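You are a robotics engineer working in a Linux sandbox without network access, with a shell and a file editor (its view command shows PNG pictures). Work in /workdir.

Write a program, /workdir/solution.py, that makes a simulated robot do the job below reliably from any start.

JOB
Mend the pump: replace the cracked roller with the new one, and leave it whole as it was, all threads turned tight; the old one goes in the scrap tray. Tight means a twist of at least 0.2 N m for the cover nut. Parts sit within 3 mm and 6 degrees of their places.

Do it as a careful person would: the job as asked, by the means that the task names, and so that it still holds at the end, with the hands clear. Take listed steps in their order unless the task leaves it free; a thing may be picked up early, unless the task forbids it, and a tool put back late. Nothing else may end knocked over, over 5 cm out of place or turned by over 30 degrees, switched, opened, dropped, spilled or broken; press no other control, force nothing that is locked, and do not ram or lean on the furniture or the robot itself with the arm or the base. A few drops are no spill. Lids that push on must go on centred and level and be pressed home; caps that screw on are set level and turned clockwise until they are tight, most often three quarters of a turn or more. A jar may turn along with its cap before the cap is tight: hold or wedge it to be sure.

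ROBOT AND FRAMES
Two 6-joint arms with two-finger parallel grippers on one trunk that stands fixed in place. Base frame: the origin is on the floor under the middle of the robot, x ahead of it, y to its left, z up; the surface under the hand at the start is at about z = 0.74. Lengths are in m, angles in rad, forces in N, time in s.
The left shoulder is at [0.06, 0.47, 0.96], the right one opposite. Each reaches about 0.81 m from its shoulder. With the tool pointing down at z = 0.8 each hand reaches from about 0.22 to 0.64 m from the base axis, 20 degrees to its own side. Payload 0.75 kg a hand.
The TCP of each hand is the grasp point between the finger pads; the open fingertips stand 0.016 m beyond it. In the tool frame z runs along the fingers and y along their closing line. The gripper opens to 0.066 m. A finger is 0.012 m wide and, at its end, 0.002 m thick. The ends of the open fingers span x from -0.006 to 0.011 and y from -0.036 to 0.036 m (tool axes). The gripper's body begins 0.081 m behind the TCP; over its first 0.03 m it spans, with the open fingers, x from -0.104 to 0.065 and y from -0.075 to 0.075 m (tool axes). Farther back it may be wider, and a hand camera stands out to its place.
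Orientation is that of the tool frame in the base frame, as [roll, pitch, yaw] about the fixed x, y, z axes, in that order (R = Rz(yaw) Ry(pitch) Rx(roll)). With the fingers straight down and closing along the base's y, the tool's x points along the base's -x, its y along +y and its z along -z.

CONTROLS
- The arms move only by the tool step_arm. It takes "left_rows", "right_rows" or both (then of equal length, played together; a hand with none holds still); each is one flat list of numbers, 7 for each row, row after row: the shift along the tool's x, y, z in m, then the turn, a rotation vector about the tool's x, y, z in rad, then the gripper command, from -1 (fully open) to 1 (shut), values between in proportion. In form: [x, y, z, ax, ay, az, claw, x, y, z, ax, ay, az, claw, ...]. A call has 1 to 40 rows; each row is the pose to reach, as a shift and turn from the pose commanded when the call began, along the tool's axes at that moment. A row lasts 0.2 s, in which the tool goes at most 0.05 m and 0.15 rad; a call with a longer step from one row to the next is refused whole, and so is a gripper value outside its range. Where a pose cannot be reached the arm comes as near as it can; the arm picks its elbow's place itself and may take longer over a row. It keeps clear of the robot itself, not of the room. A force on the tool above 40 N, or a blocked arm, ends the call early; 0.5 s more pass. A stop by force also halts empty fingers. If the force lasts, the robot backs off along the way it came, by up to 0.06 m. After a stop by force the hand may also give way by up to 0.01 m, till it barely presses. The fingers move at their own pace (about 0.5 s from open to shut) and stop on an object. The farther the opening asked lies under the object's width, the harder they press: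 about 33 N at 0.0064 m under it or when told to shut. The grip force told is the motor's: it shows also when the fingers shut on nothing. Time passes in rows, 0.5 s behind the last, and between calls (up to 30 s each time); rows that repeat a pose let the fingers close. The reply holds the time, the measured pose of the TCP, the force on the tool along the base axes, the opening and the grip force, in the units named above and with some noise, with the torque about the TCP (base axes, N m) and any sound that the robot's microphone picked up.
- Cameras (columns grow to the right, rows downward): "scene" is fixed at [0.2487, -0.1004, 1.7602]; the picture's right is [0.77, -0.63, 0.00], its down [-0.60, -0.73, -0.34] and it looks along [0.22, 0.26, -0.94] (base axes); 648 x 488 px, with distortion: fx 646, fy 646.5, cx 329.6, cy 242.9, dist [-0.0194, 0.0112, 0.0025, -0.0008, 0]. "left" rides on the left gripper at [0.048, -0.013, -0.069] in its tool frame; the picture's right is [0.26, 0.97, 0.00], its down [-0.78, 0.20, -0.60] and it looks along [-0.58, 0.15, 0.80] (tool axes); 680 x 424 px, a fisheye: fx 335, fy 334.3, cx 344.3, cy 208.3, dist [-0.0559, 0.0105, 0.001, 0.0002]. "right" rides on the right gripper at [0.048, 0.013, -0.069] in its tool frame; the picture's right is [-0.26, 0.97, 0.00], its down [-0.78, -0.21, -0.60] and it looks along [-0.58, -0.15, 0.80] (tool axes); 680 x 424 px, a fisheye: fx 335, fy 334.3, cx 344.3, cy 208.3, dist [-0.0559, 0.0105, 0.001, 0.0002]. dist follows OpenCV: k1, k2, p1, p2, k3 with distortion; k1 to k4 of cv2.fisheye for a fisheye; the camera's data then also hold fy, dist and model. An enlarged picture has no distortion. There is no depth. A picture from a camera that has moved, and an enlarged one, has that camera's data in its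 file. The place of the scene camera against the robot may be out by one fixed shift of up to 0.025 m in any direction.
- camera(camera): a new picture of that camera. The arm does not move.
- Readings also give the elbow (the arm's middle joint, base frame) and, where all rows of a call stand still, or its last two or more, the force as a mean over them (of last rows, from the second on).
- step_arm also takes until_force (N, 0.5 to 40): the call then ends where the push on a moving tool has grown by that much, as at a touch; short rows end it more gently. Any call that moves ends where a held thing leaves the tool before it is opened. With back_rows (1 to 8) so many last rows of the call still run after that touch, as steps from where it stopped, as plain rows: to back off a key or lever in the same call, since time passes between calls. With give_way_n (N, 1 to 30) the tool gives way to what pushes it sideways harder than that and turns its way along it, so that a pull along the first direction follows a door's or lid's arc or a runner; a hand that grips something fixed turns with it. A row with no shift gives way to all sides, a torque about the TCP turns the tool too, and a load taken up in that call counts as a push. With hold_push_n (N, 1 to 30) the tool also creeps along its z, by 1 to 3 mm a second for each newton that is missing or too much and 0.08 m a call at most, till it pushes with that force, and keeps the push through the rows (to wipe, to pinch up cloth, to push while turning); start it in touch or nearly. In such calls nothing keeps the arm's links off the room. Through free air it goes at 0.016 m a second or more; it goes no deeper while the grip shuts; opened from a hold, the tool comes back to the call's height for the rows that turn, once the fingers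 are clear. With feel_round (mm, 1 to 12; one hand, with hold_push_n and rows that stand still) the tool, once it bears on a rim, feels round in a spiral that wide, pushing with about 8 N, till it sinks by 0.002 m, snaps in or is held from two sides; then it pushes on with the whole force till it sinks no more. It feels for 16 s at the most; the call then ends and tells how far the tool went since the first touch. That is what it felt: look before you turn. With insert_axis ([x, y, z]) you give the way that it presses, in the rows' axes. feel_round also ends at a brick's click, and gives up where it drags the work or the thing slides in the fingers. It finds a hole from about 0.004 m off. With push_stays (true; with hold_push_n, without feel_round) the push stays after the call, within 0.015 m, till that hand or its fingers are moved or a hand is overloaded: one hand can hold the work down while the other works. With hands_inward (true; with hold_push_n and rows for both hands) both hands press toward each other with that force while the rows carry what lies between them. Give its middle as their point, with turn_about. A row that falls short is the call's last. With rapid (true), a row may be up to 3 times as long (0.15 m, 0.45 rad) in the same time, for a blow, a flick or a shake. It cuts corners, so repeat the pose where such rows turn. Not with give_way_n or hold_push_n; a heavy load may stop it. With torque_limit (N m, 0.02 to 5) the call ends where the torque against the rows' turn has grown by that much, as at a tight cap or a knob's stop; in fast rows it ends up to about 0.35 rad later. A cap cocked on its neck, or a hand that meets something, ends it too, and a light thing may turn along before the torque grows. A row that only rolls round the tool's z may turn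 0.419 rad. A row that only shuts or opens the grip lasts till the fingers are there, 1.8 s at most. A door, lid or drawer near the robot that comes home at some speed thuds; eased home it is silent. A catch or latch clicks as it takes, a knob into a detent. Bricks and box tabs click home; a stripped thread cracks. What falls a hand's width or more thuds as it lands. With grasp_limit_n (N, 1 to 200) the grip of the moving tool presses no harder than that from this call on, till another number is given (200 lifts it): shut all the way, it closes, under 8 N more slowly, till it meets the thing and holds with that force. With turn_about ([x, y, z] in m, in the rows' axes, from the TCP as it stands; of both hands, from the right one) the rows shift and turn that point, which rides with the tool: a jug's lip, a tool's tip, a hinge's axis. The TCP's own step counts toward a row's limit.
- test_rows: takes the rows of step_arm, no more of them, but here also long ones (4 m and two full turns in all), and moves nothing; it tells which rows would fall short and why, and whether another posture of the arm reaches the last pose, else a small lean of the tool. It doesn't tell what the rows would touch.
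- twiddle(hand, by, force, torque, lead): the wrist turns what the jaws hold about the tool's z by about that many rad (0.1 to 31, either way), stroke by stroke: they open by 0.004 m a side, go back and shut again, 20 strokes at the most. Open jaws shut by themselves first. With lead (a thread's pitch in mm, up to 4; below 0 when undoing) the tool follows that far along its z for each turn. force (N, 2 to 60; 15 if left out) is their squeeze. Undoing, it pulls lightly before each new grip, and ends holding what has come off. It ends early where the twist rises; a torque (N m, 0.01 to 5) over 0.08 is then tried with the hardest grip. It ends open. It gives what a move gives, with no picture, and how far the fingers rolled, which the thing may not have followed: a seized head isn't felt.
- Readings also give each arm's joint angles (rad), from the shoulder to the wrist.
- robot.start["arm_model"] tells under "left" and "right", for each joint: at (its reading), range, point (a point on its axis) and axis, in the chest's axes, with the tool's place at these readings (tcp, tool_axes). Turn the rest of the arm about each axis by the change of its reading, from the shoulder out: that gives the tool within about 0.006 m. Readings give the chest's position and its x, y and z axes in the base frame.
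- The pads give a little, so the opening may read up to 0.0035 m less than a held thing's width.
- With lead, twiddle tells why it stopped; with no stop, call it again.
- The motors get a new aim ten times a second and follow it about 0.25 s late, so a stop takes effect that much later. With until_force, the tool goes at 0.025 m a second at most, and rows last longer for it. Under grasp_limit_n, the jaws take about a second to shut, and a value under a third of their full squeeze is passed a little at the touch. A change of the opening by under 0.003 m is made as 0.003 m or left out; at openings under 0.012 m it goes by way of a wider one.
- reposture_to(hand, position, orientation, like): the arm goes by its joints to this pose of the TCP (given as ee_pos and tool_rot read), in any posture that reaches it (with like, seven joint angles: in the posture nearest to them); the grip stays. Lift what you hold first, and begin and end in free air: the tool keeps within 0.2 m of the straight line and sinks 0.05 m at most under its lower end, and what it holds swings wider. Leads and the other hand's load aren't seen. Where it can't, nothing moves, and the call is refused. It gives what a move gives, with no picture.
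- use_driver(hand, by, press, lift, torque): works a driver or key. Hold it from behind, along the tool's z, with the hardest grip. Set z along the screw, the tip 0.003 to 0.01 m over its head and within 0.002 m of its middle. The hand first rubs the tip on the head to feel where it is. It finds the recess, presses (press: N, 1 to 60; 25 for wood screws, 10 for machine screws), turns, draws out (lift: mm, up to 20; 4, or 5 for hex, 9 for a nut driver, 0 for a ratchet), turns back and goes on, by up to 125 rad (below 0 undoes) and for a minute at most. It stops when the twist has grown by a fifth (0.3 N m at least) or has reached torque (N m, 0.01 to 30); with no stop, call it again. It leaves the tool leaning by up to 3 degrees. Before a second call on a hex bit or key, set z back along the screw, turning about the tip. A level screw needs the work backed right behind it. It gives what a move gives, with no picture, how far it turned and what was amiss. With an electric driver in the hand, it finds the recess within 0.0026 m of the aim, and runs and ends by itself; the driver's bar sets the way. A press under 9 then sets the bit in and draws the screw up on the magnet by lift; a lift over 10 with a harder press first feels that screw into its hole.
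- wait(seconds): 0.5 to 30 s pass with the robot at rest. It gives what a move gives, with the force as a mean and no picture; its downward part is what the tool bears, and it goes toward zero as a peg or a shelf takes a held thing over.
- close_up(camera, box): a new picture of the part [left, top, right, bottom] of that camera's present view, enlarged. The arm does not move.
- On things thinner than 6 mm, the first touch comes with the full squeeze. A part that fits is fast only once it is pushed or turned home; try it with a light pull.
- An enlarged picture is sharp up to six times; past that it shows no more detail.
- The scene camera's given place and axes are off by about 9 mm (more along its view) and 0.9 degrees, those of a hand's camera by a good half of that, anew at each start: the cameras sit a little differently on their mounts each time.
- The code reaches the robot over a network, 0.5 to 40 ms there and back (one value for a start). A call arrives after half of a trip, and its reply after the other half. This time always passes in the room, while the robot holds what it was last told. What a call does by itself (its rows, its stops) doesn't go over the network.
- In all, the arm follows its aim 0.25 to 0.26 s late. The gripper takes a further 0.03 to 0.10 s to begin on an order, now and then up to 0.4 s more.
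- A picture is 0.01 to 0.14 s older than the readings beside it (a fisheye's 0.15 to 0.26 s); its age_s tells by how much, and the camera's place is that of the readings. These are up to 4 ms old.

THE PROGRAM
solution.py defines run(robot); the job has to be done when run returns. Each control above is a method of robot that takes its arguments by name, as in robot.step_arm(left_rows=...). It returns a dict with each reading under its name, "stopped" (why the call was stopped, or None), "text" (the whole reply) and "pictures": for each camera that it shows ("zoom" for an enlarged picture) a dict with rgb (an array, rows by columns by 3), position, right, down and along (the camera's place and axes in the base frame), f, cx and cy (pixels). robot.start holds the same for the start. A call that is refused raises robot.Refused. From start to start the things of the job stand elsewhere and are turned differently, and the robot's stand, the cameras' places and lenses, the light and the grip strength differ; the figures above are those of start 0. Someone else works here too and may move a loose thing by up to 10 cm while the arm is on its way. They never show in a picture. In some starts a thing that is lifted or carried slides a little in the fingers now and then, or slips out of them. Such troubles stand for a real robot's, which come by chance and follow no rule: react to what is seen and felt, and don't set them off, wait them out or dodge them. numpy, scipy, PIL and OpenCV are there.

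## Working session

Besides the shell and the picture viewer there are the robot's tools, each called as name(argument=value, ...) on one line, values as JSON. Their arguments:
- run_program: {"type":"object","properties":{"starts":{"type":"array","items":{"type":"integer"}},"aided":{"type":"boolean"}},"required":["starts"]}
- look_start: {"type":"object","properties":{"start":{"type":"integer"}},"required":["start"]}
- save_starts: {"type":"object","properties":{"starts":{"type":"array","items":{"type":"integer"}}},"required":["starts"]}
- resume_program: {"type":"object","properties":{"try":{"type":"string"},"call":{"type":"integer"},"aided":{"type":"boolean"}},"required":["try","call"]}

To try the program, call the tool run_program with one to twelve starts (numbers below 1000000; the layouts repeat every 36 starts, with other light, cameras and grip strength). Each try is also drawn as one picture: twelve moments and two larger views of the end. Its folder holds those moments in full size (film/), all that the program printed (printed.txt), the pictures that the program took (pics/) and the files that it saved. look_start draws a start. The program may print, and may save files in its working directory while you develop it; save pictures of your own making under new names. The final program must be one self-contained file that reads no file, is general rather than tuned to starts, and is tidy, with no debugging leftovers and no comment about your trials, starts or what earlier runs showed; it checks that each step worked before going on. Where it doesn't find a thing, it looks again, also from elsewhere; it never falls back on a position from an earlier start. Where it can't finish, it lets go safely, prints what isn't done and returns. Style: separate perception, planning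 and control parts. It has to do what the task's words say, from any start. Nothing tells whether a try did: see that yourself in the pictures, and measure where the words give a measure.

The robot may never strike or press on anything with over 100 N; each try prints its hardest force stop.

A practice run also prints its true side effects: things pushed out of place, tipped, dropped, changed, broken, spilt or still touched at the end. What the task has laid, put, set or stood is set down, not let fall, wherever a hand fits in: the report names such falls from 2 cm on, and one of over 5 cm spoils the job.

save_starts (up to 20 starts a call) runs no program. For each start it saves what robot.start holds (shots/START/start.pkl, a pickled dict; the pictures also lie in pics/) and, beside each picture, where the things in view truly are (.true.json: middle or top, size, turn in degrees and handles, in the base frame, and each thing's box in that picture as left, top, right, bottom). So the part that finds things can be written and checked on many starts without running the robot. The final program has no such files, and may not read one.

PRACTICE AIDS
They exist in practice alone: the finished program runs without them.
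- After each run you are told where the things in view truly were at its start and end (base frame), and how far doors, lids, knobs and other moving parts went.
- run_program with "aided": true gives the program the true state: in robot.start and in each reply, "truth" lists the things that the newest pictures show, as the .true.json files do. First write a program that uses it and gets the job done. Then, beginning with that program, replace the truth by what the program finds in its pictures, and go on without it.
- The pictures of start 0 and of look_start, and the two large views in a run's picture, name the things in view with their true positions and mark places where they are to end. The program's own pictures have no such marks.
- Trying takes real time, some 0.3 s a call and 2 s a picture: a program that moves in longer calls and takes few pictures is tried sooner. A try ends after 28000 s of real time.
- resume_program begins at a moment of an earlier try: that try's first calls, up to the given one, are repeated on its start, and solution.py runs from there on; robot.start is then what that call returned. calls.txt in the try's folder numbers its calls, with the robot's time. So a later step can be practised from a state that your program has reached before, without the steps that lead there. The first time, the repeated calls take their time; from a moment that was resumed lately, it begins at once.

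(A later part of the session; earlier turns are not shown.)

View /workdir/m.png

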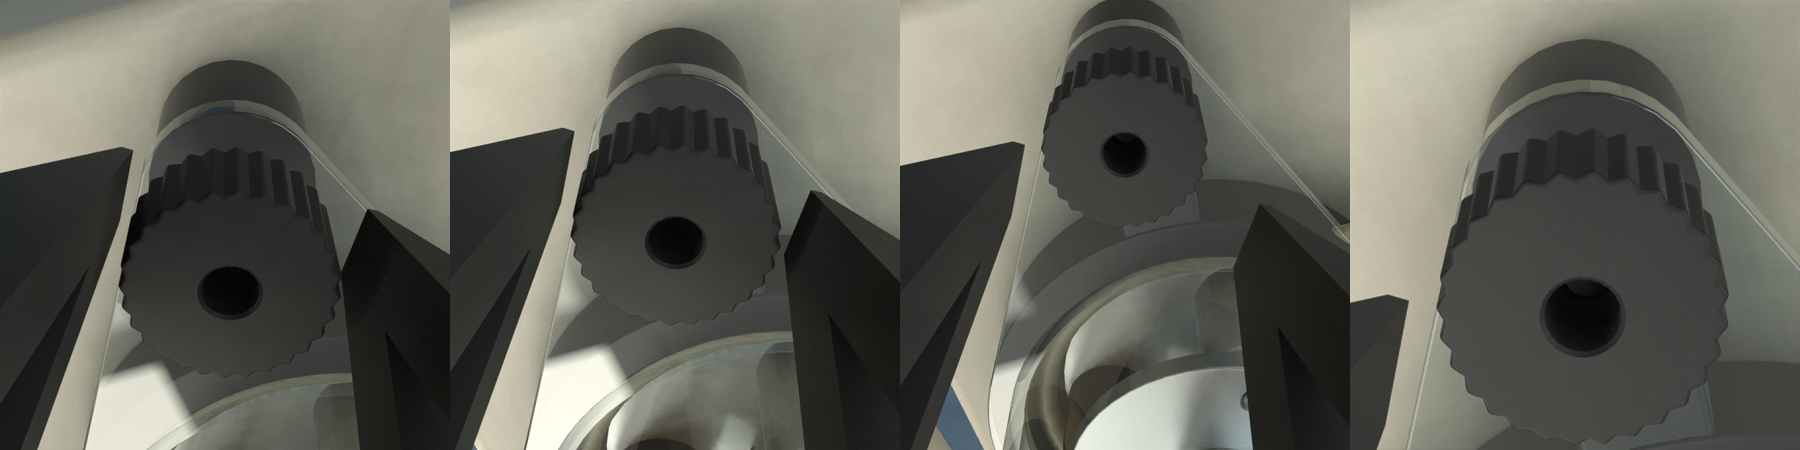

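```bash
cd /workdir; ls; ls src dev runs; wc -l src/*.py dev/*.py
```

```text
build.py
dev
lay.py
m.png
mont.py
pics
runs
shots
solution.py
src
start0
dev:
ba.py
ba1.pkl
lib.py
t1.py
t2.py
t3.py
t4.py
t5.py
t6.py
t7.py
viz.py
x1.py
x2.py
x3.py
x4.py
x_base.py

runs:
003_start2
004_start16
004_start31
004_start33
004_start6
005_start0
006_start0
006_start22
006_start4
007_start0
008_start0
009_start0
010_start0

src:
a_geometry.py
a_kin.py
b_shapes.py
c_fit.py
d_calib.py
g_arm.py
   87 src/a_geometry.py
   57 src/a_kin.py
  176 src/b_shapes.py
  192 src/c_fit.py
   70 src/d_calib.py
  109 src/g_arm.py
   40 dev/ba.py
    6 dev/lib.py
   29 dev/t1.py
   27 dev/t2.py
   40 dev/t3.py
   11 dev/t4.py
   34 dev/t5.py
   13 dev/t6.py
   11 dev/t7.py
   16 dev/viz.py
   16 dev/x1.py
   22 dev/x2.py
   21 dev/x3.py
   23 dev/x4.py
   69 dev/x_base.py
 1069 total
```

```bash
cd /workdir; cat src/a_geometry.py src/a_kin.py src/b_shapes.py
```

```text
"""Mend the dosing pump: swap the cracked roller for the new one and close the pump up again.

Parts of the program: geometry, shapes of the things, perception, planning, control, the job.
All poses are in the base frame as the working arm reads it. The hand camera tells where the
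pump and the parts lie in that frame, afresh at every place, which cancels the arm's own errors.
"""
import math
from dataclasses import dataclass, field, replace

import cv2
import numpy as np
from scipy import ndimage
from scipy.spatial import ConvexHull
from scipy.spatial.transform import Rotation

# ============================================================================ geometry

MM = 0.001
DEG = math.pi / 180
UP = np.array([0.0, 0.0, 1.0])
FINGERS_DOWN = np.diag([-1.0, 1.0, -1.0])


def unit(v):
    v = np.asarray(v, float)
    return v / np.maximum(np.linalg.norm(v, axis=-1, keepdims=True), 1e-12)


def norm(v):
    return float(np.linalg.norm(v))


def wrap(angle, period=2 * math.pi):
    return (angle + period / 2) % period - period / 2


def rot(vector):
    return Rotation.from_rotvec(np.asarray(vector, float)).as_matrix()


def rot_z(angle):
    return rot(UP * angle)


def rotvec(matrix):
    return Rotation.from_matrix(matrix).as_rotvec()


def swing(a, b):
    """The smallest rotation that takes direction a to direction b."""
    axis = np.cross(a, b)
    return rot(unit(axis) * math.atan2(norm(axis), float(np.dot(a, b))))


def angle_between(a, b):
    return math.atan2(norm(np.cross(a, b)), float(np.dot(a, b)))


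class Pose:
    """A rigid transform: place p and axes R."""

    def __init__(self, p=(0, 0, 0), R=np.eye(3)):
        self.p, self.R = np.array(p, float), np.array(R, float)

    def __matmul__(self, other):
        return Pose(self.R @ other.p + self.p, self.R @ other.R)

    def __call__(self, points):
        return np.asarray(points, float) @ self.R.T + self.p

    def inverse(self):
        return Pose(-self.R.T @ self.p, self.R.T)

    def shifted(self, shift):
        return Pose(self.p + shift, self.R)

    def turned(self, vector, about):
        turn = rot(vector)
        return Pose(about + turn @ (self.p - about), turn @ self.R)

    @property
    def axis(self):
        return self.R[:, 2]

    @property
    def yaw(self):
        return math.atan2(self.R[1, 0], self.R[0, 0])


class Chain:
    """The kinematics of one arm, from the model that the robot gives."""

    def __init__(self, model, chest):
        self.used = [j for j, axis in enumerate(model["axis"]) if norm(axis) > 0]
        self.at = np.array(model["at"])[self.used]
        self.range = np.array(model["range"])[self.used]
        self.points = chest(np.array(model["point"])[self.used])
        self.axes = unit(np.array(model["axis"])[self.used] @ chest.R.T)
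        self.tool = chest @ Pose(model["tcp"], rot(rotvec(np.array(model["tool_axes"]).T)))
        self.shoulder = self.points[1]
        self.reach = norm(self.points[2] - self.points[1]) + norm(self.points[4] - self.points[2])
        self.wrist_length = norm(self.tool.p - self.points[4])

    def forward(self, q):
        """The tool's pose and the Jacobian (shift, turn) at joint angles q."""
        turns = Rotation.from_rotvec(self.axes * (q - self.at)[:, None]).as_matrix()
        p, R, points, axes = np.zeros(3), np.eye(3), [], []
        for point, axis, turn in zip(self.points, self.axes, turns):
            points.append(R @ point + p)
            axes.append(R @ axis)
            p, R = p + R @ (point - turn @ point), R @ turn
        pose = Pose(p, R) @ self.tool
        return pose, np.vstack([np.cross(axes, pose.p - np.array(points)).T, np.array(axes).T])

    def inverse(self, target, q):
        """The joint angles near q that give the pose, or come nearest to it."""
        for _ in range(30):
            pose, jacobian = self.forward(q)
            miss = difference(target, pose)
            if np.abs(miss).max() < 1e-6:
                break
            damping = 1e-7 + 0.05 * miss[:3] @ miss[:3]
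            step = np.linalg.solve(jacobian.T @ jacobian + damping * np.eye(6), jacobian.T @ miss)
            q = q + step / max(1.0, np.abs(step).max() / 0.4)
        return q

    def spare_reach(self, pose):
        """How much farther from the shoulder the wrist could go."""
        return self.reach - norm(pose.p - self.wrist_length * pose.axis - self.shoulder)


def difference(a, b):
    """Shift and turn that take pose b to pose a."""
    return np.concatenate([a.p - b.p, rotvec(a.R @ b.R.T)])


def nudged(pose, change, pivot):
    return pose.turned(change[3:], pivot).shifted(change[:3])


def spread(shift, turn, axes=np.eye(3)):
    """A covariance of shift and turn from their sizes along and about the given axes."""
    frame = np.kron(np.eye(2), axes)
    return frame @ np.diag(np.concatenate([np.ones(3) * shift, np.ones(3) * turn]) ** 2) @ frame.T


# ============================================================================ shapes of the things

COLOURS = {
    "board": (65, 100, 135), "white": (200, 197, 182), "dark": (62, 62, 62), "black": (42, 42, 42),
    "red": (150, 55, 50), "steel": (140, 148, 152), "roller": (185, 185, 178), "brown": (100, 72, 48),
    "yellow": (170, 135, 15), "tube": (170, 160, 130), "hole": (50, 50, 50), "unknown": (0, 0, 0),
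}
MATERIALS = list(COLOURS)
PALETTE = np.array([COLOURS[name] for name in MATERIALS], float)


@dataclass(frozen=True)
class Prism:
    """An upright prism with round corners (a cylinder where half is zero), in mm."""
    colour: str
    radius: float
    bottom: float
    top: float
    at: tuple = (0.0, 0.0)
    half: tuple = (0.0, 0.0)
    fillet: float = 0.0
    bore: float = 0.0
    weight: float = 1.0
    spacing: float = 2.0

    def moved(self, x, y, z):
        return replace(self, at=(self.at[0] + x, self.at[1] + y), bottom=self.bottom + z, top=self.top + z)

    def outline(self, radius):
        """Points round the cross-section, and their outward normals."""
        a, b = self.half
        count = max(5, int(self.radius * math.pi / 2 / self.spacing))
        points, normals = [], []
        for k, corner in enumerate(np.array([(a, b), (-a, b), (-a, -b), (a, -b)])):
            angles = (k + (np.arange(count) + 0.5) / count) * math.pi / 2
            arc = np.column_stack([np.cos(angles), np.sin(angles)])
            points.append(corner + radius * arc)
            normals.append(arc)
            side = np.round([-math.sin(k * math.pi / 2), math.cos(k * math.pi / 2)])
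            steps = np.arange(self.spacing / 2, 2 * (b if k % 2 else a), self.spacing)
            points.append(corner + radius * side + np.outer(steps, [-side[1], side[0]]))
            normals.append(np.tile(side, (len(steps), 1)))
        return np.vstack(points) + self.at, np.vstack(normals)

    def edges(self, eye):
        """The contour as seen from eye: points, outward normals and whether each rims the bore."""
        points, normals = [], []
        flat, out = self.outline(self.radius - self.fillet)
        for level, sign in ((self.top - self.fillet, 1), (self.bottom + self.fillet, -1)):
            across = np.sum((eye[:2] - flat) * out, axis=1)
            along = sign * (eye[2] - level)
            spread = np.arccos(np.clip(self.fillet / np.hypot(across, along), -1, 1))
            for side in (1, -1):
                phi = wrap(np.arctan2(along, across) + side * spread)
                ok = (phi >= 0) & (phi <= math.pi / 2)
                n = np.column_stack([out[ok] * np.cos(phi[ok])[:, None], sign * np.sin(phi[ok])])
                points.append(np.column_stack([flat[ok], np.full(ok.sum(), level)]) + self.fillet * n)
                normals.append(n)
        levels = np.arange(self.bottom + self.fillet + 0.75, self.top - self.fillet - 0.5, self.spacing)
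        for signs in np.array([(1, 1), (-1, 1), (-1, -1), (1, -1)]):
            centre = signs * self.half + self.at
            to_eye = eye[:2] - centre
            if norm(to_eye) > self.radius:
                for side in (1, -1):
                    phi = math.atan2(to_eye[1], to_eye[0]) + side * math.acos(self.radius / norm(to_eye))
                    n = np.array([math.cos(phi), math.sin(phi), 0.0])
                    if np.all(n[:2] * signs >= 0):
                        points.append(np.append(centre, 0) + self.radius * n + np.outer(levels, UP))
                        normals.append(np.tile(n, (len(levels), 1)))
        outer = sum(map(len, points))
        if self.bore and not self.bottom <= eye[2] <= self.top:
            flat, out = self.outline(self.bore)
            rim = np.column_stack([flat, np.full(len(flat), self.top if eye[2] > self.top else self.bottom)])
            out = np.column_stack([out, np.zeros(len(out))])
            n = unit(np.cross(np.cross(UP, out), eye - rim))
            points.append(rim)
            normals.append(-n * np.sign(np.sum(n * out, axis=1))[:, None])
        points = np.vstack(points)
        return points, np.vstack(normals), np.arange(len(points)) >= outer

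    def hit(self, eye, rays):
        """How far along each ray it is first met (inf if never)."""
        start = eye - (*self.at, (self.top + self.bottom) / 2)
        size = np.array([self.half[0] + self.radius, self.half[1] + self.radius, (self.top - self.bottom) / 2])
        size = size - 0.15 * self.fillet
        safe = np.where(np.abs(rays) < 1e-9, 1e-9, rays)
        first, second = (-size - start) / safe, (size - start) / safe
        enter, leave = np.minimum(first, second).max(axis=1), np.maximum(first, second).min(axis=1)
        if self.half == (0.0, 0.0):
            a = np.sum(safe[:, :2] ** 2, axis=1)
            middle = -(safe[:, :2] @ start[:2]) / a
            gap = start[:2] @ start[:2] / a - middle ** 2
            width = np.sqrt(np.maximum(self.radius ** 2 / a - gap, 0))
            enter, leave = np.maximum(enter, middle - width), np.minimum(leave, middle + width)
            width = np.sqrt(np.maximum(self.bore ** 2 / a - gap, 0))
            enter = np.where(np.abs(enter - middle) < width, middle + width, enter)
        return np.where((enter < leave) & (enter > 0), enter, np.inf)


class Hull:
    """A convex solid, in mm, that only hides things."""
    colour, weight = "unknown", 0.0

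    def __init__(self, corners):
        self.planes = np.unique(ConvexHull(corners).equations.round(6), axis=0)

    def hit(self, eye, rays):
        slope = rays @ self.planes[:, :3].T
        slope = np.where(np.abs(slope) < 1e-9, 1e-9, slope)
        t = -(self.planes[:, :3] @ eye + self.planes[:, 3]) / slope
        enter = np.where(slope < 0, t, -np.inf).max(axis=1)
        leave = np.where(slope > 0, t, np.inf).min(axis=1)
        return np.where((enter < leave) & (leave > 0), np.maximum(enter, 0), np.inf)


@dataclass(frozen=True)
class Ridge:
    """A straight contour, in mm, with the solid on the side away from outward."""
    start: tuple
    end: tuple
    outward: tuple
    colour: str = "black"
    weight: float = 1.0

    def edges(self, eye):
        start, end = np.array(self.start, float), np.array(self.end, float)
        points = np.linspace(start, end, max(6, int(norm(end - start) / 0.7)))[1:-1]
        n = unit(np.cross(end - start, eye - points))
        return points, n * np.sign(n @ self.outward)[:, None], np.zeros(len(points), bool)

    def hit(self, eye, rays):
        return np.full(len(rays), np.inf)


@dataclass
class Body:
    """Solids that move together; the pose is in m."""
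    solids: list
    pose: Pose = field(default_factory=Pose)


STUD_X = 82.0
PIN_RADIUS = 25.0
PINS = [(PIN_RADIUS * math.cos(a * DEG), PIN_RADIUS * math.sin(a * DEG)) for a in (270, 30, 150)]

DRIVE = [Prism("white", 6, 3, 75, half=(99, 64), fillet=6, spacing=3),
         Prism("dark", 52.9, 75, 94.8, bore=42),
         *(solid for side in (1, -1) for solid in (
             Prism("dark", 0.01, 75, 94, at=(side * 62, 0), half=(12, 7.87)),
             Prism("dark", 11.9, 75, 94.8, at=(side * STUD_X, 0))))]
NUT = [Prism("black", 12.72, 4.6, 15.3, spacing=1)]
CAP = [Prism("red", 11.9, 0, 16.2, fillet=1.5, spacing=1)]
PLATE = [Prism("steel", 33, 0, 4, weight=0), Prism("steel", 10, 4, 21, weight=0)]
COVER = [Prism("black", 3.1, 61.2, 79.2, half=(16.76, 3.83), fillet=3.1, spacing=1)]
ROLLER = [Prism("roller", 11, 0, 30, spacing=1)]


def finger_ridges(opening):
    """The contours of the two fingertips, in the tool frame."""
    y = opening / MM / 2 - 0.07
    return [ridge for s in (1, -1) for ridge in (
        Ridge((8.24, s * y, 16), (-0.69, s * y, 16), (0, -s, 1)),
        Ridge((-1.55, s * (y + 0.1), 15), (-9.76, s * (y + 2.3), -8), (-1, -s, 0)),
        Ridge((8.94, s * (y + 2.33), 15), (12.34, s * (y + 9.59), -2), (1, s * 0.2, 1)))]


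def finger_hulls(opening, margin=0.8):
    """The room that the two fingers take up, in the tool frame."""
    y, m = opening / MM / 2, margin
    tip = [(x, dy, 16 + m) for x in (-1.2 - m, 8.7 + m) for dy in (-m, 2 + m)]
    waist = [(x, dy, -32) for x in (-19 - m, 18.4 + m) for dy in (4.5 - m, 22.7 + m)]
    root = [(x, dy, z) for x in (-28, 28) for dy in (6, 28) for z in (-48, -75)]
    return [Hull([(x, s * (y + dy), z) for x, dy, z in corners])
            for s in (1, -1) for corners in (tip + waist, waist + root)]
```

```bash
cd /workdir; cat src/c_fit.py src/d_calib.py
```

```text
# ============================================================================ perception: pictures and contours

class View:
    """One picture with its lens and the pose of its camera (x right, y down, z ahead)."""

    def __init__(self, picture, pose=None):
        self.rgb = np.asarray(picture["rgb"], np.float32)
        self.smooth = cv2.GaussianBlur(self.rgb, (0, 0), 0.8)
        self.pose = pose or camera_pose(picture)
        self.focal = np.array([picture["f"], picture.get("fy", picture["f"])], float)
        self.centre = np.array([picture["cx"], picture["cy"]], float) - PIXEL_MIDDLE
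        self.model, self.dist = picture.get("model"), np.asarray(picture.get("dist", np.zeros(5)), float)
        self.size = np.array(self.rgb.shape[1::-1])

    def project(self, points):
        """Pixels of points; far outside the picture for those that the lens cannot see."""
        local = (np.asarray(points, float) - self.pose.p) @ self.pose.R
        xy = local[..., :2] / np.maximum(local[..., 2:], 1e-6)
        r = np.maximum(np.linalg.norm(xy, axis=-1, keepdims=True), 1e-9)
        if self.model == "fisheye":
            theta = np.arctan(r)
            xy = xy / r * theta * np.polyval([*self.dist[3::-1], 1], theta ** 2)
            xy = np.where(theta > FISHEYE_RIM, 1e3, xy)
        elif self.model:
            k1, k2, p1, p2 = self.dist[:4]
            x, y = xy[..., :1], xy[..., 1:]
            skew = np.concatenate([2 * p1 * x * y + p2 * (r ** 2 + 2 * x ** 2),
                                   2 * p2 * x * y + p1 * (r ** 2 + 2 * y ** 2)], axis=-1)
            xy = np.where(r > 1.2, 1e3, xy * (1 + k1 * r ** 2 + k2 * r ** 4) + skew)
        return xy * self.focal + self.centre

    def inside(self, pixels, margin=2):
        return np.all((pixels >= margin) & (pixels <= self.size - 1 - margin), axis=-1)

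    def colours(self, pixels):
        """Colours at a 2-D array of pixels."""
        grid = np.clip(pixels, -10, 5000).astype(np.float32)
        return cv2.remap(self.smooth, grid[..., 0], grid[..., 1], cv2.INTER_LINEAR, borderMode=cv2.BORDER_REPLICATE)


PIXEL_MIDDLE = 0.5
FISHEYE_RIM = 58 * DEG


def camera_pose(picture):
    axes = np.column_stack([picture["right"], picture["down"], picture["along"]])
    return Pose(picture["position"], rot(rotvec(axes)))


def cast(bodies, eye, rays, skip=None):
    """Distance to the first solid along each ray, and its material.

    skip is (body, numbers): for each ray, the one solid of that body that it passes through.
    """
    depth, material = np.full(len(rays), np.inf), np.zeros(len(rays), int)
    for body in bodies:
        start, local = body.pose.inverse()(eye) / MM, rays @ body.pose.R
        for number, solid in enumerate(body.solids):
            t = solid.hit(start, local) * MM
            nearer = t < depth
            if skip is not None and body is skip[0]:
                nearer &= skip[1] != number
            depth[nearer], material[nearer] = t[nearer], MATERIALS.index(solid.colour)
    return depth, material


@dataclass
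class Contour:
    """Visible contour points of a body (in its frame) and the step in colour expected across each."""
    points: np.ndarray
    normals: np.ndarray
    step: np.ndarray
    weight: np.ndarray
    solid: np.ndarray

    def __getitem__(self, chosen):
        return Contour(*(values[chosen] for values in vars(self).values()))

    def __len__(self):
        return len(self.points)


def visible_contour(body, others, view):
    eye = view.pose.p
    local_eye = body.pose.inverse()(eye) / MM
    pieces = [(k, s, *s.edges(local_eye)) for k, s in enumerate(body.solids) if s.weight]
    points, normals, in_bore = (np.concatenate([piece[i] for piece in pieces]) for i in (2, 3, 4))
    number, own, weight = np.vstack([np.tile([k, MATERIALS.index(s.colour), s.weight], (len(p), 1))
                                     for k, s, p, _, _ in pieces]).T
    number, own, points = number.astype(int), own.astype(int), points * MM
    probes = body.pose(points + 0.4 * MM * normals) - eye
    depth, behind = cast([body, *others], eye, unit(probes), (body, np.where(in_bore, -1, number)))
    behind = np.where(in_bore & (behind == own) & (PALETTE[own].sum(axis=1) > 400), MATERIALS.index("hole"), behind)
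    step = PALETTE[own] - PALETTE[behind]
    strength = np.linalg.norm(step, axis=1)
    on_board = (behind == 0) & (PALETTE[own].sum(axis=1) > 250)
    step[on_board] -= 0.7 * step[on_board].mean(axis=1, keepdims=True)
    keep = (depth > np.linalg.norm(probes, axis=1) - 1.5 * MM) & (strength > 55)
    keep &= (behind != MATERIALS.index("unknown")) & view.inside(view.project(body.pose(points)), 4)
    return Contour(points, normals, unit(step), weight, number)[keep]


def image_frame(contour, pose, view):
    """Pixels of the contour points and their outward normals in the picture."""
    points = pose(contour.points)
    along = np.cross(contour.normals @ pose.R.T, unit(points - view.pose.p))
    pixels = view.project(points)
    tangent = unit(view.project(points + 1e-5 * along) - pixels)
    normal = np.column_stack([tangent[:, 1], -tangent[:, 0]])
    outward = view.project(pose(contour.points + 1e-5 * contour.normals)) - pixels
    return pixels, normal * np.sign(np.sum(normal * outward, axis=1))[:, None]


def edge_responses(contour, pixels, normals, view, reach):
    """For each point, how well the picture steps as expected, from reach pixels inside to reach outside."""
    offsets = np.arange(-reach - 1, reach + 1.01, 0.5)
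    spots = pixels[:, None] + offsets[:, None] * normals[:, None]
    tangents = (normals[:, ::-1] * (1, -1))[:, None]
    colours = sum(view.colours(spots + side * tangents) for side in (-1.2, 0, 1.2)) / 3
    profile = np.einsum("nkc,nc->nk", colours, contour.step)
    slope = (profile[:, :-2] - profile[:, 2:]) * view.inside(spots[:, 1:-1], 1)
    return offsets[1:-1], slope / (colours.mean(axis=(1, 2))[:, None] + 25)


def find_edges(contour, pixels, normals, view, reach):
    """Offsets in pixels to the best edge near each point, and how far each can be trusted (0 to 1)."""
    offsets, response = edge_responses(contour, pixels, normals, view, reach)
    middle = response[:, 1:-1]
    peaks = (middle >= response[:, :-2]) & (middle > response[:, 2:]) & (middle > 0)
    score = np.where(peaks, np.sqrt(np.maximum(middle, 0)) * np.exp(-0.5 * (offsets[1:-1] / reach) ** 2), 0)
    rows, best = np.arange(len(pixels)), score.argmax(axis=1) + 1
    before, peak, after = (response[rows, best + i] for i in (-1, 0, 1))
    fine = 0.25 * (before - after) / np.minimum(before - 2 * peak + after, -1e-9)
    trust = np.clip((peak - 0.012) / 0.05, 0, 1) * (score.max(axis=1) > 0)
    return offsets[best] + np.clip(fine, -0.25, 0.25), trust


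@dataclass
class Fit:
    """A fitted pose, the share of the contour that was found, and the uncertainty (shift, turn)."""
    pose: Pose
    share: float
    count: int
    change: np.ndarray
    covariance: np.ndarray
    found: dict


def fit_body(body, others, views, doubt, pivot=None, reaches=(8, 5, 3, 2, 2)):
    """Move a body till its contour lies on the edges in the views.

    doubt is the covariance of its given pose at the pivot; reaches are the search ranges of the
    rounds, in pixels of a hand camera's plain picture.
    """
    pivot = body.pose.p if pivot is None else np.asarray(pivot, float)
    stiffness = np.linalg.inv(doubt)
    change, result = np.zeros(6), Fit(body.pose, 0.0, 0, np.zeros(6), doubt, {})
    for reach in reaches:
        moved = Body(body.solids, nudged(body.pose, change, pivot))
        rows = []
        for view in views:
            contour = visible_contour(moved, others, view)
            if len(contour) < 5:
                continue
            scale = max(1.0, view.focal[0] / 335) ** (1.0 if reach > 3 else 0.5)
            pixels, normals = image_frame(contour, moved.pose, view)
            offsets, trust = find_edges(contour, pixels, normals, view, math.ceil(reach * scale))
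            slopes = [np.sum((view.project(nudged(body.pose, change + d, pivot)(contour.points)) - pixels) * normals, 1)
                      for d in np.eye(6) * 1e-5]
            slopes = np.column_stack(slopes) / 1e-5
            trust = trust * (np.abs(slopes).max(axis=1) < 1e6)
            rows.append(np.column_stack([slopes / scale, offsets / scale, trust, contour.weight, contour.solid]))
        if not rows:
            return result
        rows = np.vstack(rows)
        slopes, (offsets, trust, weight, solid) = rows[:, :6], rows[:, 6:].T
        step, noise = np.zeros(6), EDGE_NOISE * max(1.0, reach / 4)
        for width in np.geomspace(reach, max(0.5, reach / 6), 8):
            w = trust * weight / (1 + ((offsets - slopes @ step) / width) ** 2) ** 2 / noise ** 2
            information = slopes.T @ (slopes * w[:, None]) + stiffness
            step = np.linalg.solve(information, slopes.T @ (w * offsets) - stiffness @ change)
        change = change + step
        good = (np.abs(offsets - slopes @ step) < 1.0) & (trust > 0.1)
        found = {int(k): (int(good[solid == k].sum()), int((solid == k).sum())) for k in np.unique(solid)}
        result = Fit(nudged(body.pose, change, pivot), float(good.mean()), int(good.sum()), change,
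                     np.linalg.inv(information), found)
    return result


EDGE_NOISE = 1.0


# ============================================================================ perception: where the hands truly are

class Calibration:
    """A Kalman filter over the errors of both arms and cameras and the place of the pump.

    For each arm: six joint offsets, the sag of three joints and six errors of the camera's mount.
    """
    ARM = {"left": slice(0, 15), "right": slice(15, 30)}
    PUMP = slice(30, 36)
    FINGERTIP = np.array([0.0, 0.0, 10 * MM])
    LOCAL_DOUBT = spread(0.5 * MM, 0.12 * DEG)

    def __init__(self, chains):
        self.chains, self.mounts, self.pump_guess = chains, {}, Pose()
        arm = np.diag(np.array([1.5 * DEG] * 6 + [0.02] * 3 + [0.3 * MM] * 3 + [0.4 * DEG] * 3) ** 2)
        self.state, self.doubt = np.zeros(36), np.zeros((36, 36))
        for part in self.ARM.values():
            self.doubt[part, part] = arm

    def joint_errors(self, side, q, state=None):
        values = (self.state if state is None else state)[self.ARM[side]]
        lever = self.chains[side].forward(q)[1][2]
        errors = values[:6].copy()
        errors[[1, 2, 4]] += values[6:9] * (lever[[1, 2, 4]] - np.sign(lever[[1, 2, 4]]) * (0.45, 0.3, 0))
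        return errors

    def tool(self, side, q, state=None):
        return self.chains[side].forward(q + self.joint_errors(side, q, state))[0]

    def camera(self, side, q, state=None):
        values = (self.state if state is None else state)[self.ARM[side]]
        return self.tool(side, q, state) @ nudged(self.mounts[side], values[9:], self.FINGERTIP)

    def pump(self, state=None):
        return nudged(self.pump_guess, (self.state if state is None else state)[self.PUMP], self.pump_guess.p)

    def place_pump(self, pose, shift, turn):
        """Forget where the pump stood; it is now thought to stand near this pose."""
        self.pump_guess = pose
        self.state[self.PUMP], self.doubt[self.PUMP], self.doubt[:, self.PUMP] = 0, 0, 0
        self.doubt[self.PUMP, self.PUMP] = spread(np.array([shift, shift, 3 * MM]), np.array([1e-3, 1e-3, turn]))

    def expectation(self, side, q, pivot):
        """How the pump's seeming pose depends on the state, and the doubt about that pose."""
        camera, pump = self.camera(side, q), self.pump()
        local = pump.inverse()(pivot)
        slopes = np.zeros((6, 36))
        for k in np.r_[self.ARM[side], self.PUMP]:
            state = self.state + 1e-5 * (np.arange(36) == k)
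            seeming = camera @ self.camera(side, q, state).inverse() @ self.pump(state)
            slopes[:, k] = np.concatenate([seeming(local) - pivot, rotvec(seeming.R @ pump.R.T)]) / 1e-5
        return slopes, slopes @ self.doubt @ slopes.T + self.LOCAL_DOUBT

    def learn(self, slopes, expected, fit):
        gain = self.doubt @ slopes.T @ np.linalg.inv(expected)
        self.state = self.state + gain @ fit.change
        self.doubt = self.doubt - gain @ (expected - fit.covariance) @ gain.T


def fit_mount(views, opening):
    """Where the camera truly sits on the gripper, from the fingertips in its views (posed in the tool frame)."""
    fingers = Body(finger_ridges(opening))
    eye = views[0].pose
    tries = [fit_body(Body(fingers.solids, Pose(shift)), [], views, spread(5 * MM, 0.4 * DEG), eye.p,
                      (14, 10, 6, 4, 2, 2))
             for shift in [np.zeros(3)] + [eye.R @ d * 4.5 * MM for d in np.vstack([np.eye(3)[:2], -np.eye(3)[:2]])]]
    best = max(tries, key=lambda fit: fit.count)
    return best.pose.inverse() @ eye, best
```

```bash
cd /workdir; cat src/g_arm.py dev/x_base.py build.py dev/lib.py dev/viz.py
```

```text
# ============================================================================ control: one arm

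FULL_OPENING = 0.066
SHUT = 0.0


class Arm:
    """Moves one hand to true poses, making up for the friction of its joints."""
    FRICTION = np.array([1.8, 10.0, 6.5, 2.5, 3.0, 3.0]) * 1e-3

    def __init__(self, robot, side, calibration):
        self.robot, self.side, self.calibration = robot, side, calibration
        self.chain = calibration.chains[side]
        self.friction = self.FRICTION.copy()
        self.grip = FULL_OPENING
        self.read(robot.start)
        self.aim = self.q.copy()

    def read(self, reply):
        def value(name):
            return np.array(reply[f"{self.side}_{name}"], float)

        self.reply = reply
        self.read_pose = Pose(value("ee_pos"), Rotation.from_euler("xyz", value("tool_rot")).as_matrix())
        self.q = self.chain.inverse(self.read_pose, value("joint angles")[self.chain.used])
        self.opening, self.squeeze = float(value("gripper_width")), float(value("gripper_force"))
        self.force, self.torque = value("ft_force"), value("ft_torque")

    @property
    def pose(self):
        return self.calibration.tool(self.side, self.q)

    def joints_for(self, pose, near=None):
        """The joint readings at which the tool truly has this pose."""
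        near = self.q if near is None else near
        true = self.chain.inverse(pose, near + self.calibration.joint_errors(self.side, near))
        return true - self.calibration.joint_errors(self.side, true)

    def send(self, aims, grips=None, **options):
        """Play joint aims as rows. After an early stop the aim is taken to be where the arm rests."""
        origin = self.chain.forward(self.aim)[0].inverse()
        grips = [self.grip] * len(aims) if grips is None else grips
        rows = []
        for aim, grip in zip(aims, grips):
            step = origin @ self.chain.forward(aim)[0]
            rows += [*step.p, *rotvec(step.R), np.clip(1 - 2 * grip / FULL_OPENING, -1, 1)]
        reply = self.robot.step_arm(**{f"{self.side}_rows": [round(float(x), 6) for x in rows]}, **options)
        self.read(reply)
        self.aim, self.grip = (self.q if reply["stopped"] else aims[-1]).copy(), grips[-1]
        return reply

    def line(self, target, step, start=None):
        """Joint readings along a straight line to the target, eased in and out."""
        start, q = start or self.pose, self.q
        change = difference(target, start)
        count = max(1, math.ceil(max(norm(change[:3]) / step, norm(change[3:]) / 0.11)))
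        weights = np.ones(count) if count < 3 else np.concatenate([[0.5], np.ones(count - 1), [0.5]])
        path = []
        for part in np.cumsum(weights) / weights.sum():
            q = self.joints_for(nudged(start, change * part, start.p), q)
            path.append(q)
        return path

    def against_friction(self, path, least=0.25e-3):
        """Aims that lead each joint by its friction the way that it has to go, and those ways."""
        at, ways, aims = self.q.copy(), np.zeros(6), []
        lead = np.clip(self.aim - self.q, -self.friction, self.friction)
        for q in path:
            going = np.abs(q - at) > least
            ways = np.where(going, np.sign(q - at), ways)
            at = np.where(going, q, at)
            lead = np.where(going, ways * self.friction, lead)
            aims.append(at + lead)
        return aims, ways

    def move(self, target, step=0.03, rest=2):
        """Go straight to a pose through free air."""
        before, lead = self.q, self.aim - self.q
        path = self.line(target, step)
        aims, ways = self.against_friction(path)
        aims = aims + aims[-1:] * rest
        for first in range(0, len(aims), 40):
            if self.send(aims[first:first + 40])["stopped"]:
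                return False
        if rest:
            moved = (self.q - before) * ways > 0.3e-3
            turned_back = (lead * ways < 0) & (np.abs(path[-1] - before) < 0.03)
            short = (path[-1] - self.q) * ways
            self.friction = np.clip(self.friction + 0.35 * short * turned_back, 0.3 * self.FRICTION, 2 * self.FRICTION)
            lead = np.clip(self.aim - self.q, -self.friction, self.friction)
            lead = np.where(moved, ways * self.friction, lead)
            lead = np.where((ways != 0) & ~moved, lead - 0.2 * ways * self.friction, lead)
            self.aim = self.q + lead
        return True

    def settle(self, target, within=0.4 * MM, turn=0.4 * DEG, tries=7, step=0.02):
        """Go to a pose and correct till the readings agree with it."""
        for _ in range(tries):
            miss = difference(target, self.pose)
            if norm(miss[:3]) < within and norm(miss[3:]) < turn:
                return True
            if not self.move(target, step, rest=2 if norm(miss[:3]) > 8 * MM else 1):
                return False
        return False

    def set_grip(self, opening, rows=1, **options):
        return self.send([self.aim] * rows, [opening] * rows, **options)
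import pickle,time,traceback
np.set_printoptions(precision=2,suppress=True,linewidth=200)
LOGF=None;REC=[]
def log(*a):
    global LOGF
    LOGF=LOGF or open('log.txt','w')
    print(*a,file=LOGF,flush=True)
class X:
    def __init__(s,robot):
        s.robot=robot;st=robot.start
        M=st.get('arm_model') or pickle.load(open('/workdir/shots/0/start.pkl','rb'))['arm_model']
        chest=Pose([0,0,.96])
        s.cal=Calibration({k:Chain(M[k],chest) for k in('left','right')})
        s.L,s.R=[Arm(robot,k,s.cal) for k in('left','right')]
        s.truth=st.get('truth');s.on=set(['nut1','nut-1','cap','plate','cover'])
    def tr(s,name): return [t for t in s.truth if t['name']==name]
    def shot(s,arm,box=None,tag=''):
        r=s.robot.camera(camera=arm.side) if box is None else s.robot.close_up(camera=arm.side,box=[int(b) for b in box])
        p=r['pictures'][arm.side if box is None else 'zoom'];s.truth=r.get('truth',s.truth)
        pose=s.cal.camera(arm.side,arm.q) if arm.side in s.cal.mounts else arm.read_pose.inverse()@camera_pose(p)
        REC.append(dict(tag=tag,pic=p,cam=(pose.p,pose.R),tool=(arm.pose.p,arm.pose.R),pump=(s.cal.pump().p,s.cal.pump().R),w=arm.opening,on=set(s.on),truth=s.truth,q=arm.q))
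        return View(p,pose)
    def zoom(s,arm,pt,half,tag=''):
        v=View(s.robot.start['pictures'][arm.side] if arm.side in s.robot.start['pictures'] else pickle.load(open('/workdir/shots/0/start.pkl','rb'))['pictures'][arm.side],s.cal.camera(arm.side,arm.q))
        u=np.clip(v.project(pt),half,v.size-half)
        return s.shot(arm,[u[0]-half,u[1]-half,u[0]+half,u[1]+half],tag)
    def mount(s,arm):
        v=s.shot(arm,[180,40,510,370],'mount');m,f=fit_mount([v],arm.opening);s.cal.mounts[arm.side]=m
        log('mount',(m.p-v.pose.p)*1000,rotvec(m.R@v.pose.R.T)/DEG,f.share,f.count)
    def solids(s):
        S=list(DRIVE)
        for k in (1,-1):
            if 'nut%d'%k in s.on: S+=[x.moved(k*82,0,100) for x in NUT]
        for n,sh,z in(('cap',CAP,133),('plate',PLATE,112),('cover',COVER,95)):
            if n in s.on: S+=[x.moved(0,0,z) for x in sh]
        return S
    def look(s,arm,reaches=(8,5,3,2,2),tag='look',extra=()):
        v=s.shot(arm,None,tag);pump=s.cal.pump();pivot=pump((0,0,.1))
        H,S=s.cal.expectation(arm.side,arm.q,pivot)
        f=fit_body(Body(s.solids(),pump),[Body(finger_hulls(arm.opening),arm.pose),*extra],[v],S,pivot,reaches)
        log('look %.2f %d'%(f.share,f.count),'change',f.change[:3]*1000,f.change[3:]/DEG,'sd',np.sqrt(np.diag(f.covariance))*[1e3,1e3,1e3,57,57,57])
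        REC[-1]['fit']=(f.pose.p,f.pose.R)
        before=arm.pose
        if f.share>.5: s.cal.learn(H,S,f)
        return arm.pose@before.inverse()@f.pose
    def go(s,arm,T,**k):
        t=arm.reply['time_s'];ok=arm.settle(T,**k);d=difference(arm.pose,T)
        log('  settle',ok,'%.1fs'%(arm.reply['time_s']-t),d[:3]*1000,d[3:]/DEG,'fr',arm.friction*1000,arm.reply['stopped'])
    def say(s,arm,what):
        P=s.cal.pump().inverse()@arm.pose;r=arm.reply
        ex={k:v for k,v in r.items() if not k.startswith(('left_','right_','chest','left joints','right joints')) and k not in('text','pictures','truth','time_s','stopped')}
        log('%s t=%.1f'%(what,r['time_s']),'p',P.p*1000,'tilt',P.axis[:2]/DEG,'yaw %.1f'%(wrap(P.yaw-math.pi)/DEG),'w %.1f sq %.1f'%(arm.opening*1000,arm.squeeze),'F',arm.force,arm.torque,r['stopped'],ex)
    def begin(s):
        t=s.tr('pump drive')[0];s.cal.place_pump(Pose(t['centre'][:2]+[.75],rot_z(t['yaw']*DEG)),5*MM,2*DEG)
        s.R.move(Pose((.3,-.35,1.08),FINGERS_DOWN),rest=0)
        s.L.move(s.at(s.cal.pump(),0,-70,300,90),rest=4);s.mount(s.L)
        s.look(s.L,(30,20,12,8,5,3,2,2))
        s.L.move(s.at(s.cal.pump(),0,-40,230,90),rest=4);s.look(s.L,(12,8,5,3,2,2))
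    def at(s,P,x,y,z,yaw): return P@Pose(np.array([x,y,z])*MM,rot_z(yaw*DEG)@FINGERS_DOWN)
def run(robot):
    try: experiment(X(robot))
    except Exception: log(traceback.format_exc())
    pickle.dump(REC,open('rec.pkl','wb'))
def save_state(x,name):
    pickle.dump(dict(state=x.cal.state,doubt=x.cal.doubt,guess=(x.cal.pump_guess.p,x.cal.pump_guess.R),mounts={k:(m.p,m.R) for k,m in x.cal.mounts.items()},arms=[(a.aim,a.grip,a.friction) for a in (x.L,x.R)],on=x.on,mem=getattr(x,'mem',{})),open(name+'.pkl','wb'))
    log("STATE",name,"t",x.L.reply["time_s"])
def load_state(x,path):
    d=pickle.load(open('/workdir/runs/'+path+'.pkl','rb'));x.cal.state,x.cal.doubt,x.cal.pump_guess=d['state'],d['doubt'],Pose(*d['guess']);x.cal.mounts={k:Pose(*m) for k,m in d['mounts'].items()};x.on=d['on'];x.mem=d['mem']
    for a,v in zip((x.L,x.R),d['arms']): a.aim,a.grip,a.friction=v
import glob,sys
src=''.join(open(f).read() for f in sorted(glob.glob('/workdir/src/*.py')))
for f in sys.argv[1:]: src+='\n\n'+open(f).read()
open('/workdir/solution.py','w').write(src)
compile(src,'solution.py','exec')
import glob,pickle,sys
for _f in sorted(glob.glob('/workdir/src/*.py'))+['/workdir/dev/viz.py']:
    exec(compile(open(_f).read(),_f,'exec'))
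np.set_printoptions(precision=2,suppress=True,linewidth=200)
def toolpose(r,name='left'): return Pose(r[name+'_ee_pos'],Rotation.from_euler('xyz',r[name+'_tool_rot']).as_matrix())
exec(open('/workdir/dev/ba.py').read())
import sys;sys.path.insert(0,'/workdir')
from mont import mont
def overlay(view,bodies,others=(),scale=1,crop=None,gamma=1.0,reach=3):
    im=np.ascontiguousarray((255*(view.rgb/255)**gamma).astype(np.uint8)[:,:,::-1])
    x0,y0=0,0
    if crop is not None: x0,y0=crop[:2]; im=im[crop[1]:crop[3],crop[0]:crop[2]]
    im=cv2.resize(im,None,fx=scale,fy=scale,interpolation=cv2.INTER_CUBIC)
    for b in bodies:
        c=visible_contour(b,[o for o in list(bodies)+list(others) if o is not b],view)
        if len(c)==0: continue
        px,n=image_frame(c,b.pose,view)
        off,tr=find_edges(c,px,n,view,reach)
        for p,o,t in zip(px,off,tr):
            col=(0,255,0) if abs(o)<1 and t>.1 else (0,0,255)
            cv2.circle(im,tuple(int(v*16) for v in (p-(x0,y0)+.5)*scale-.5),14,col,-1,cv2.LINE_AA,4)
    return im
```

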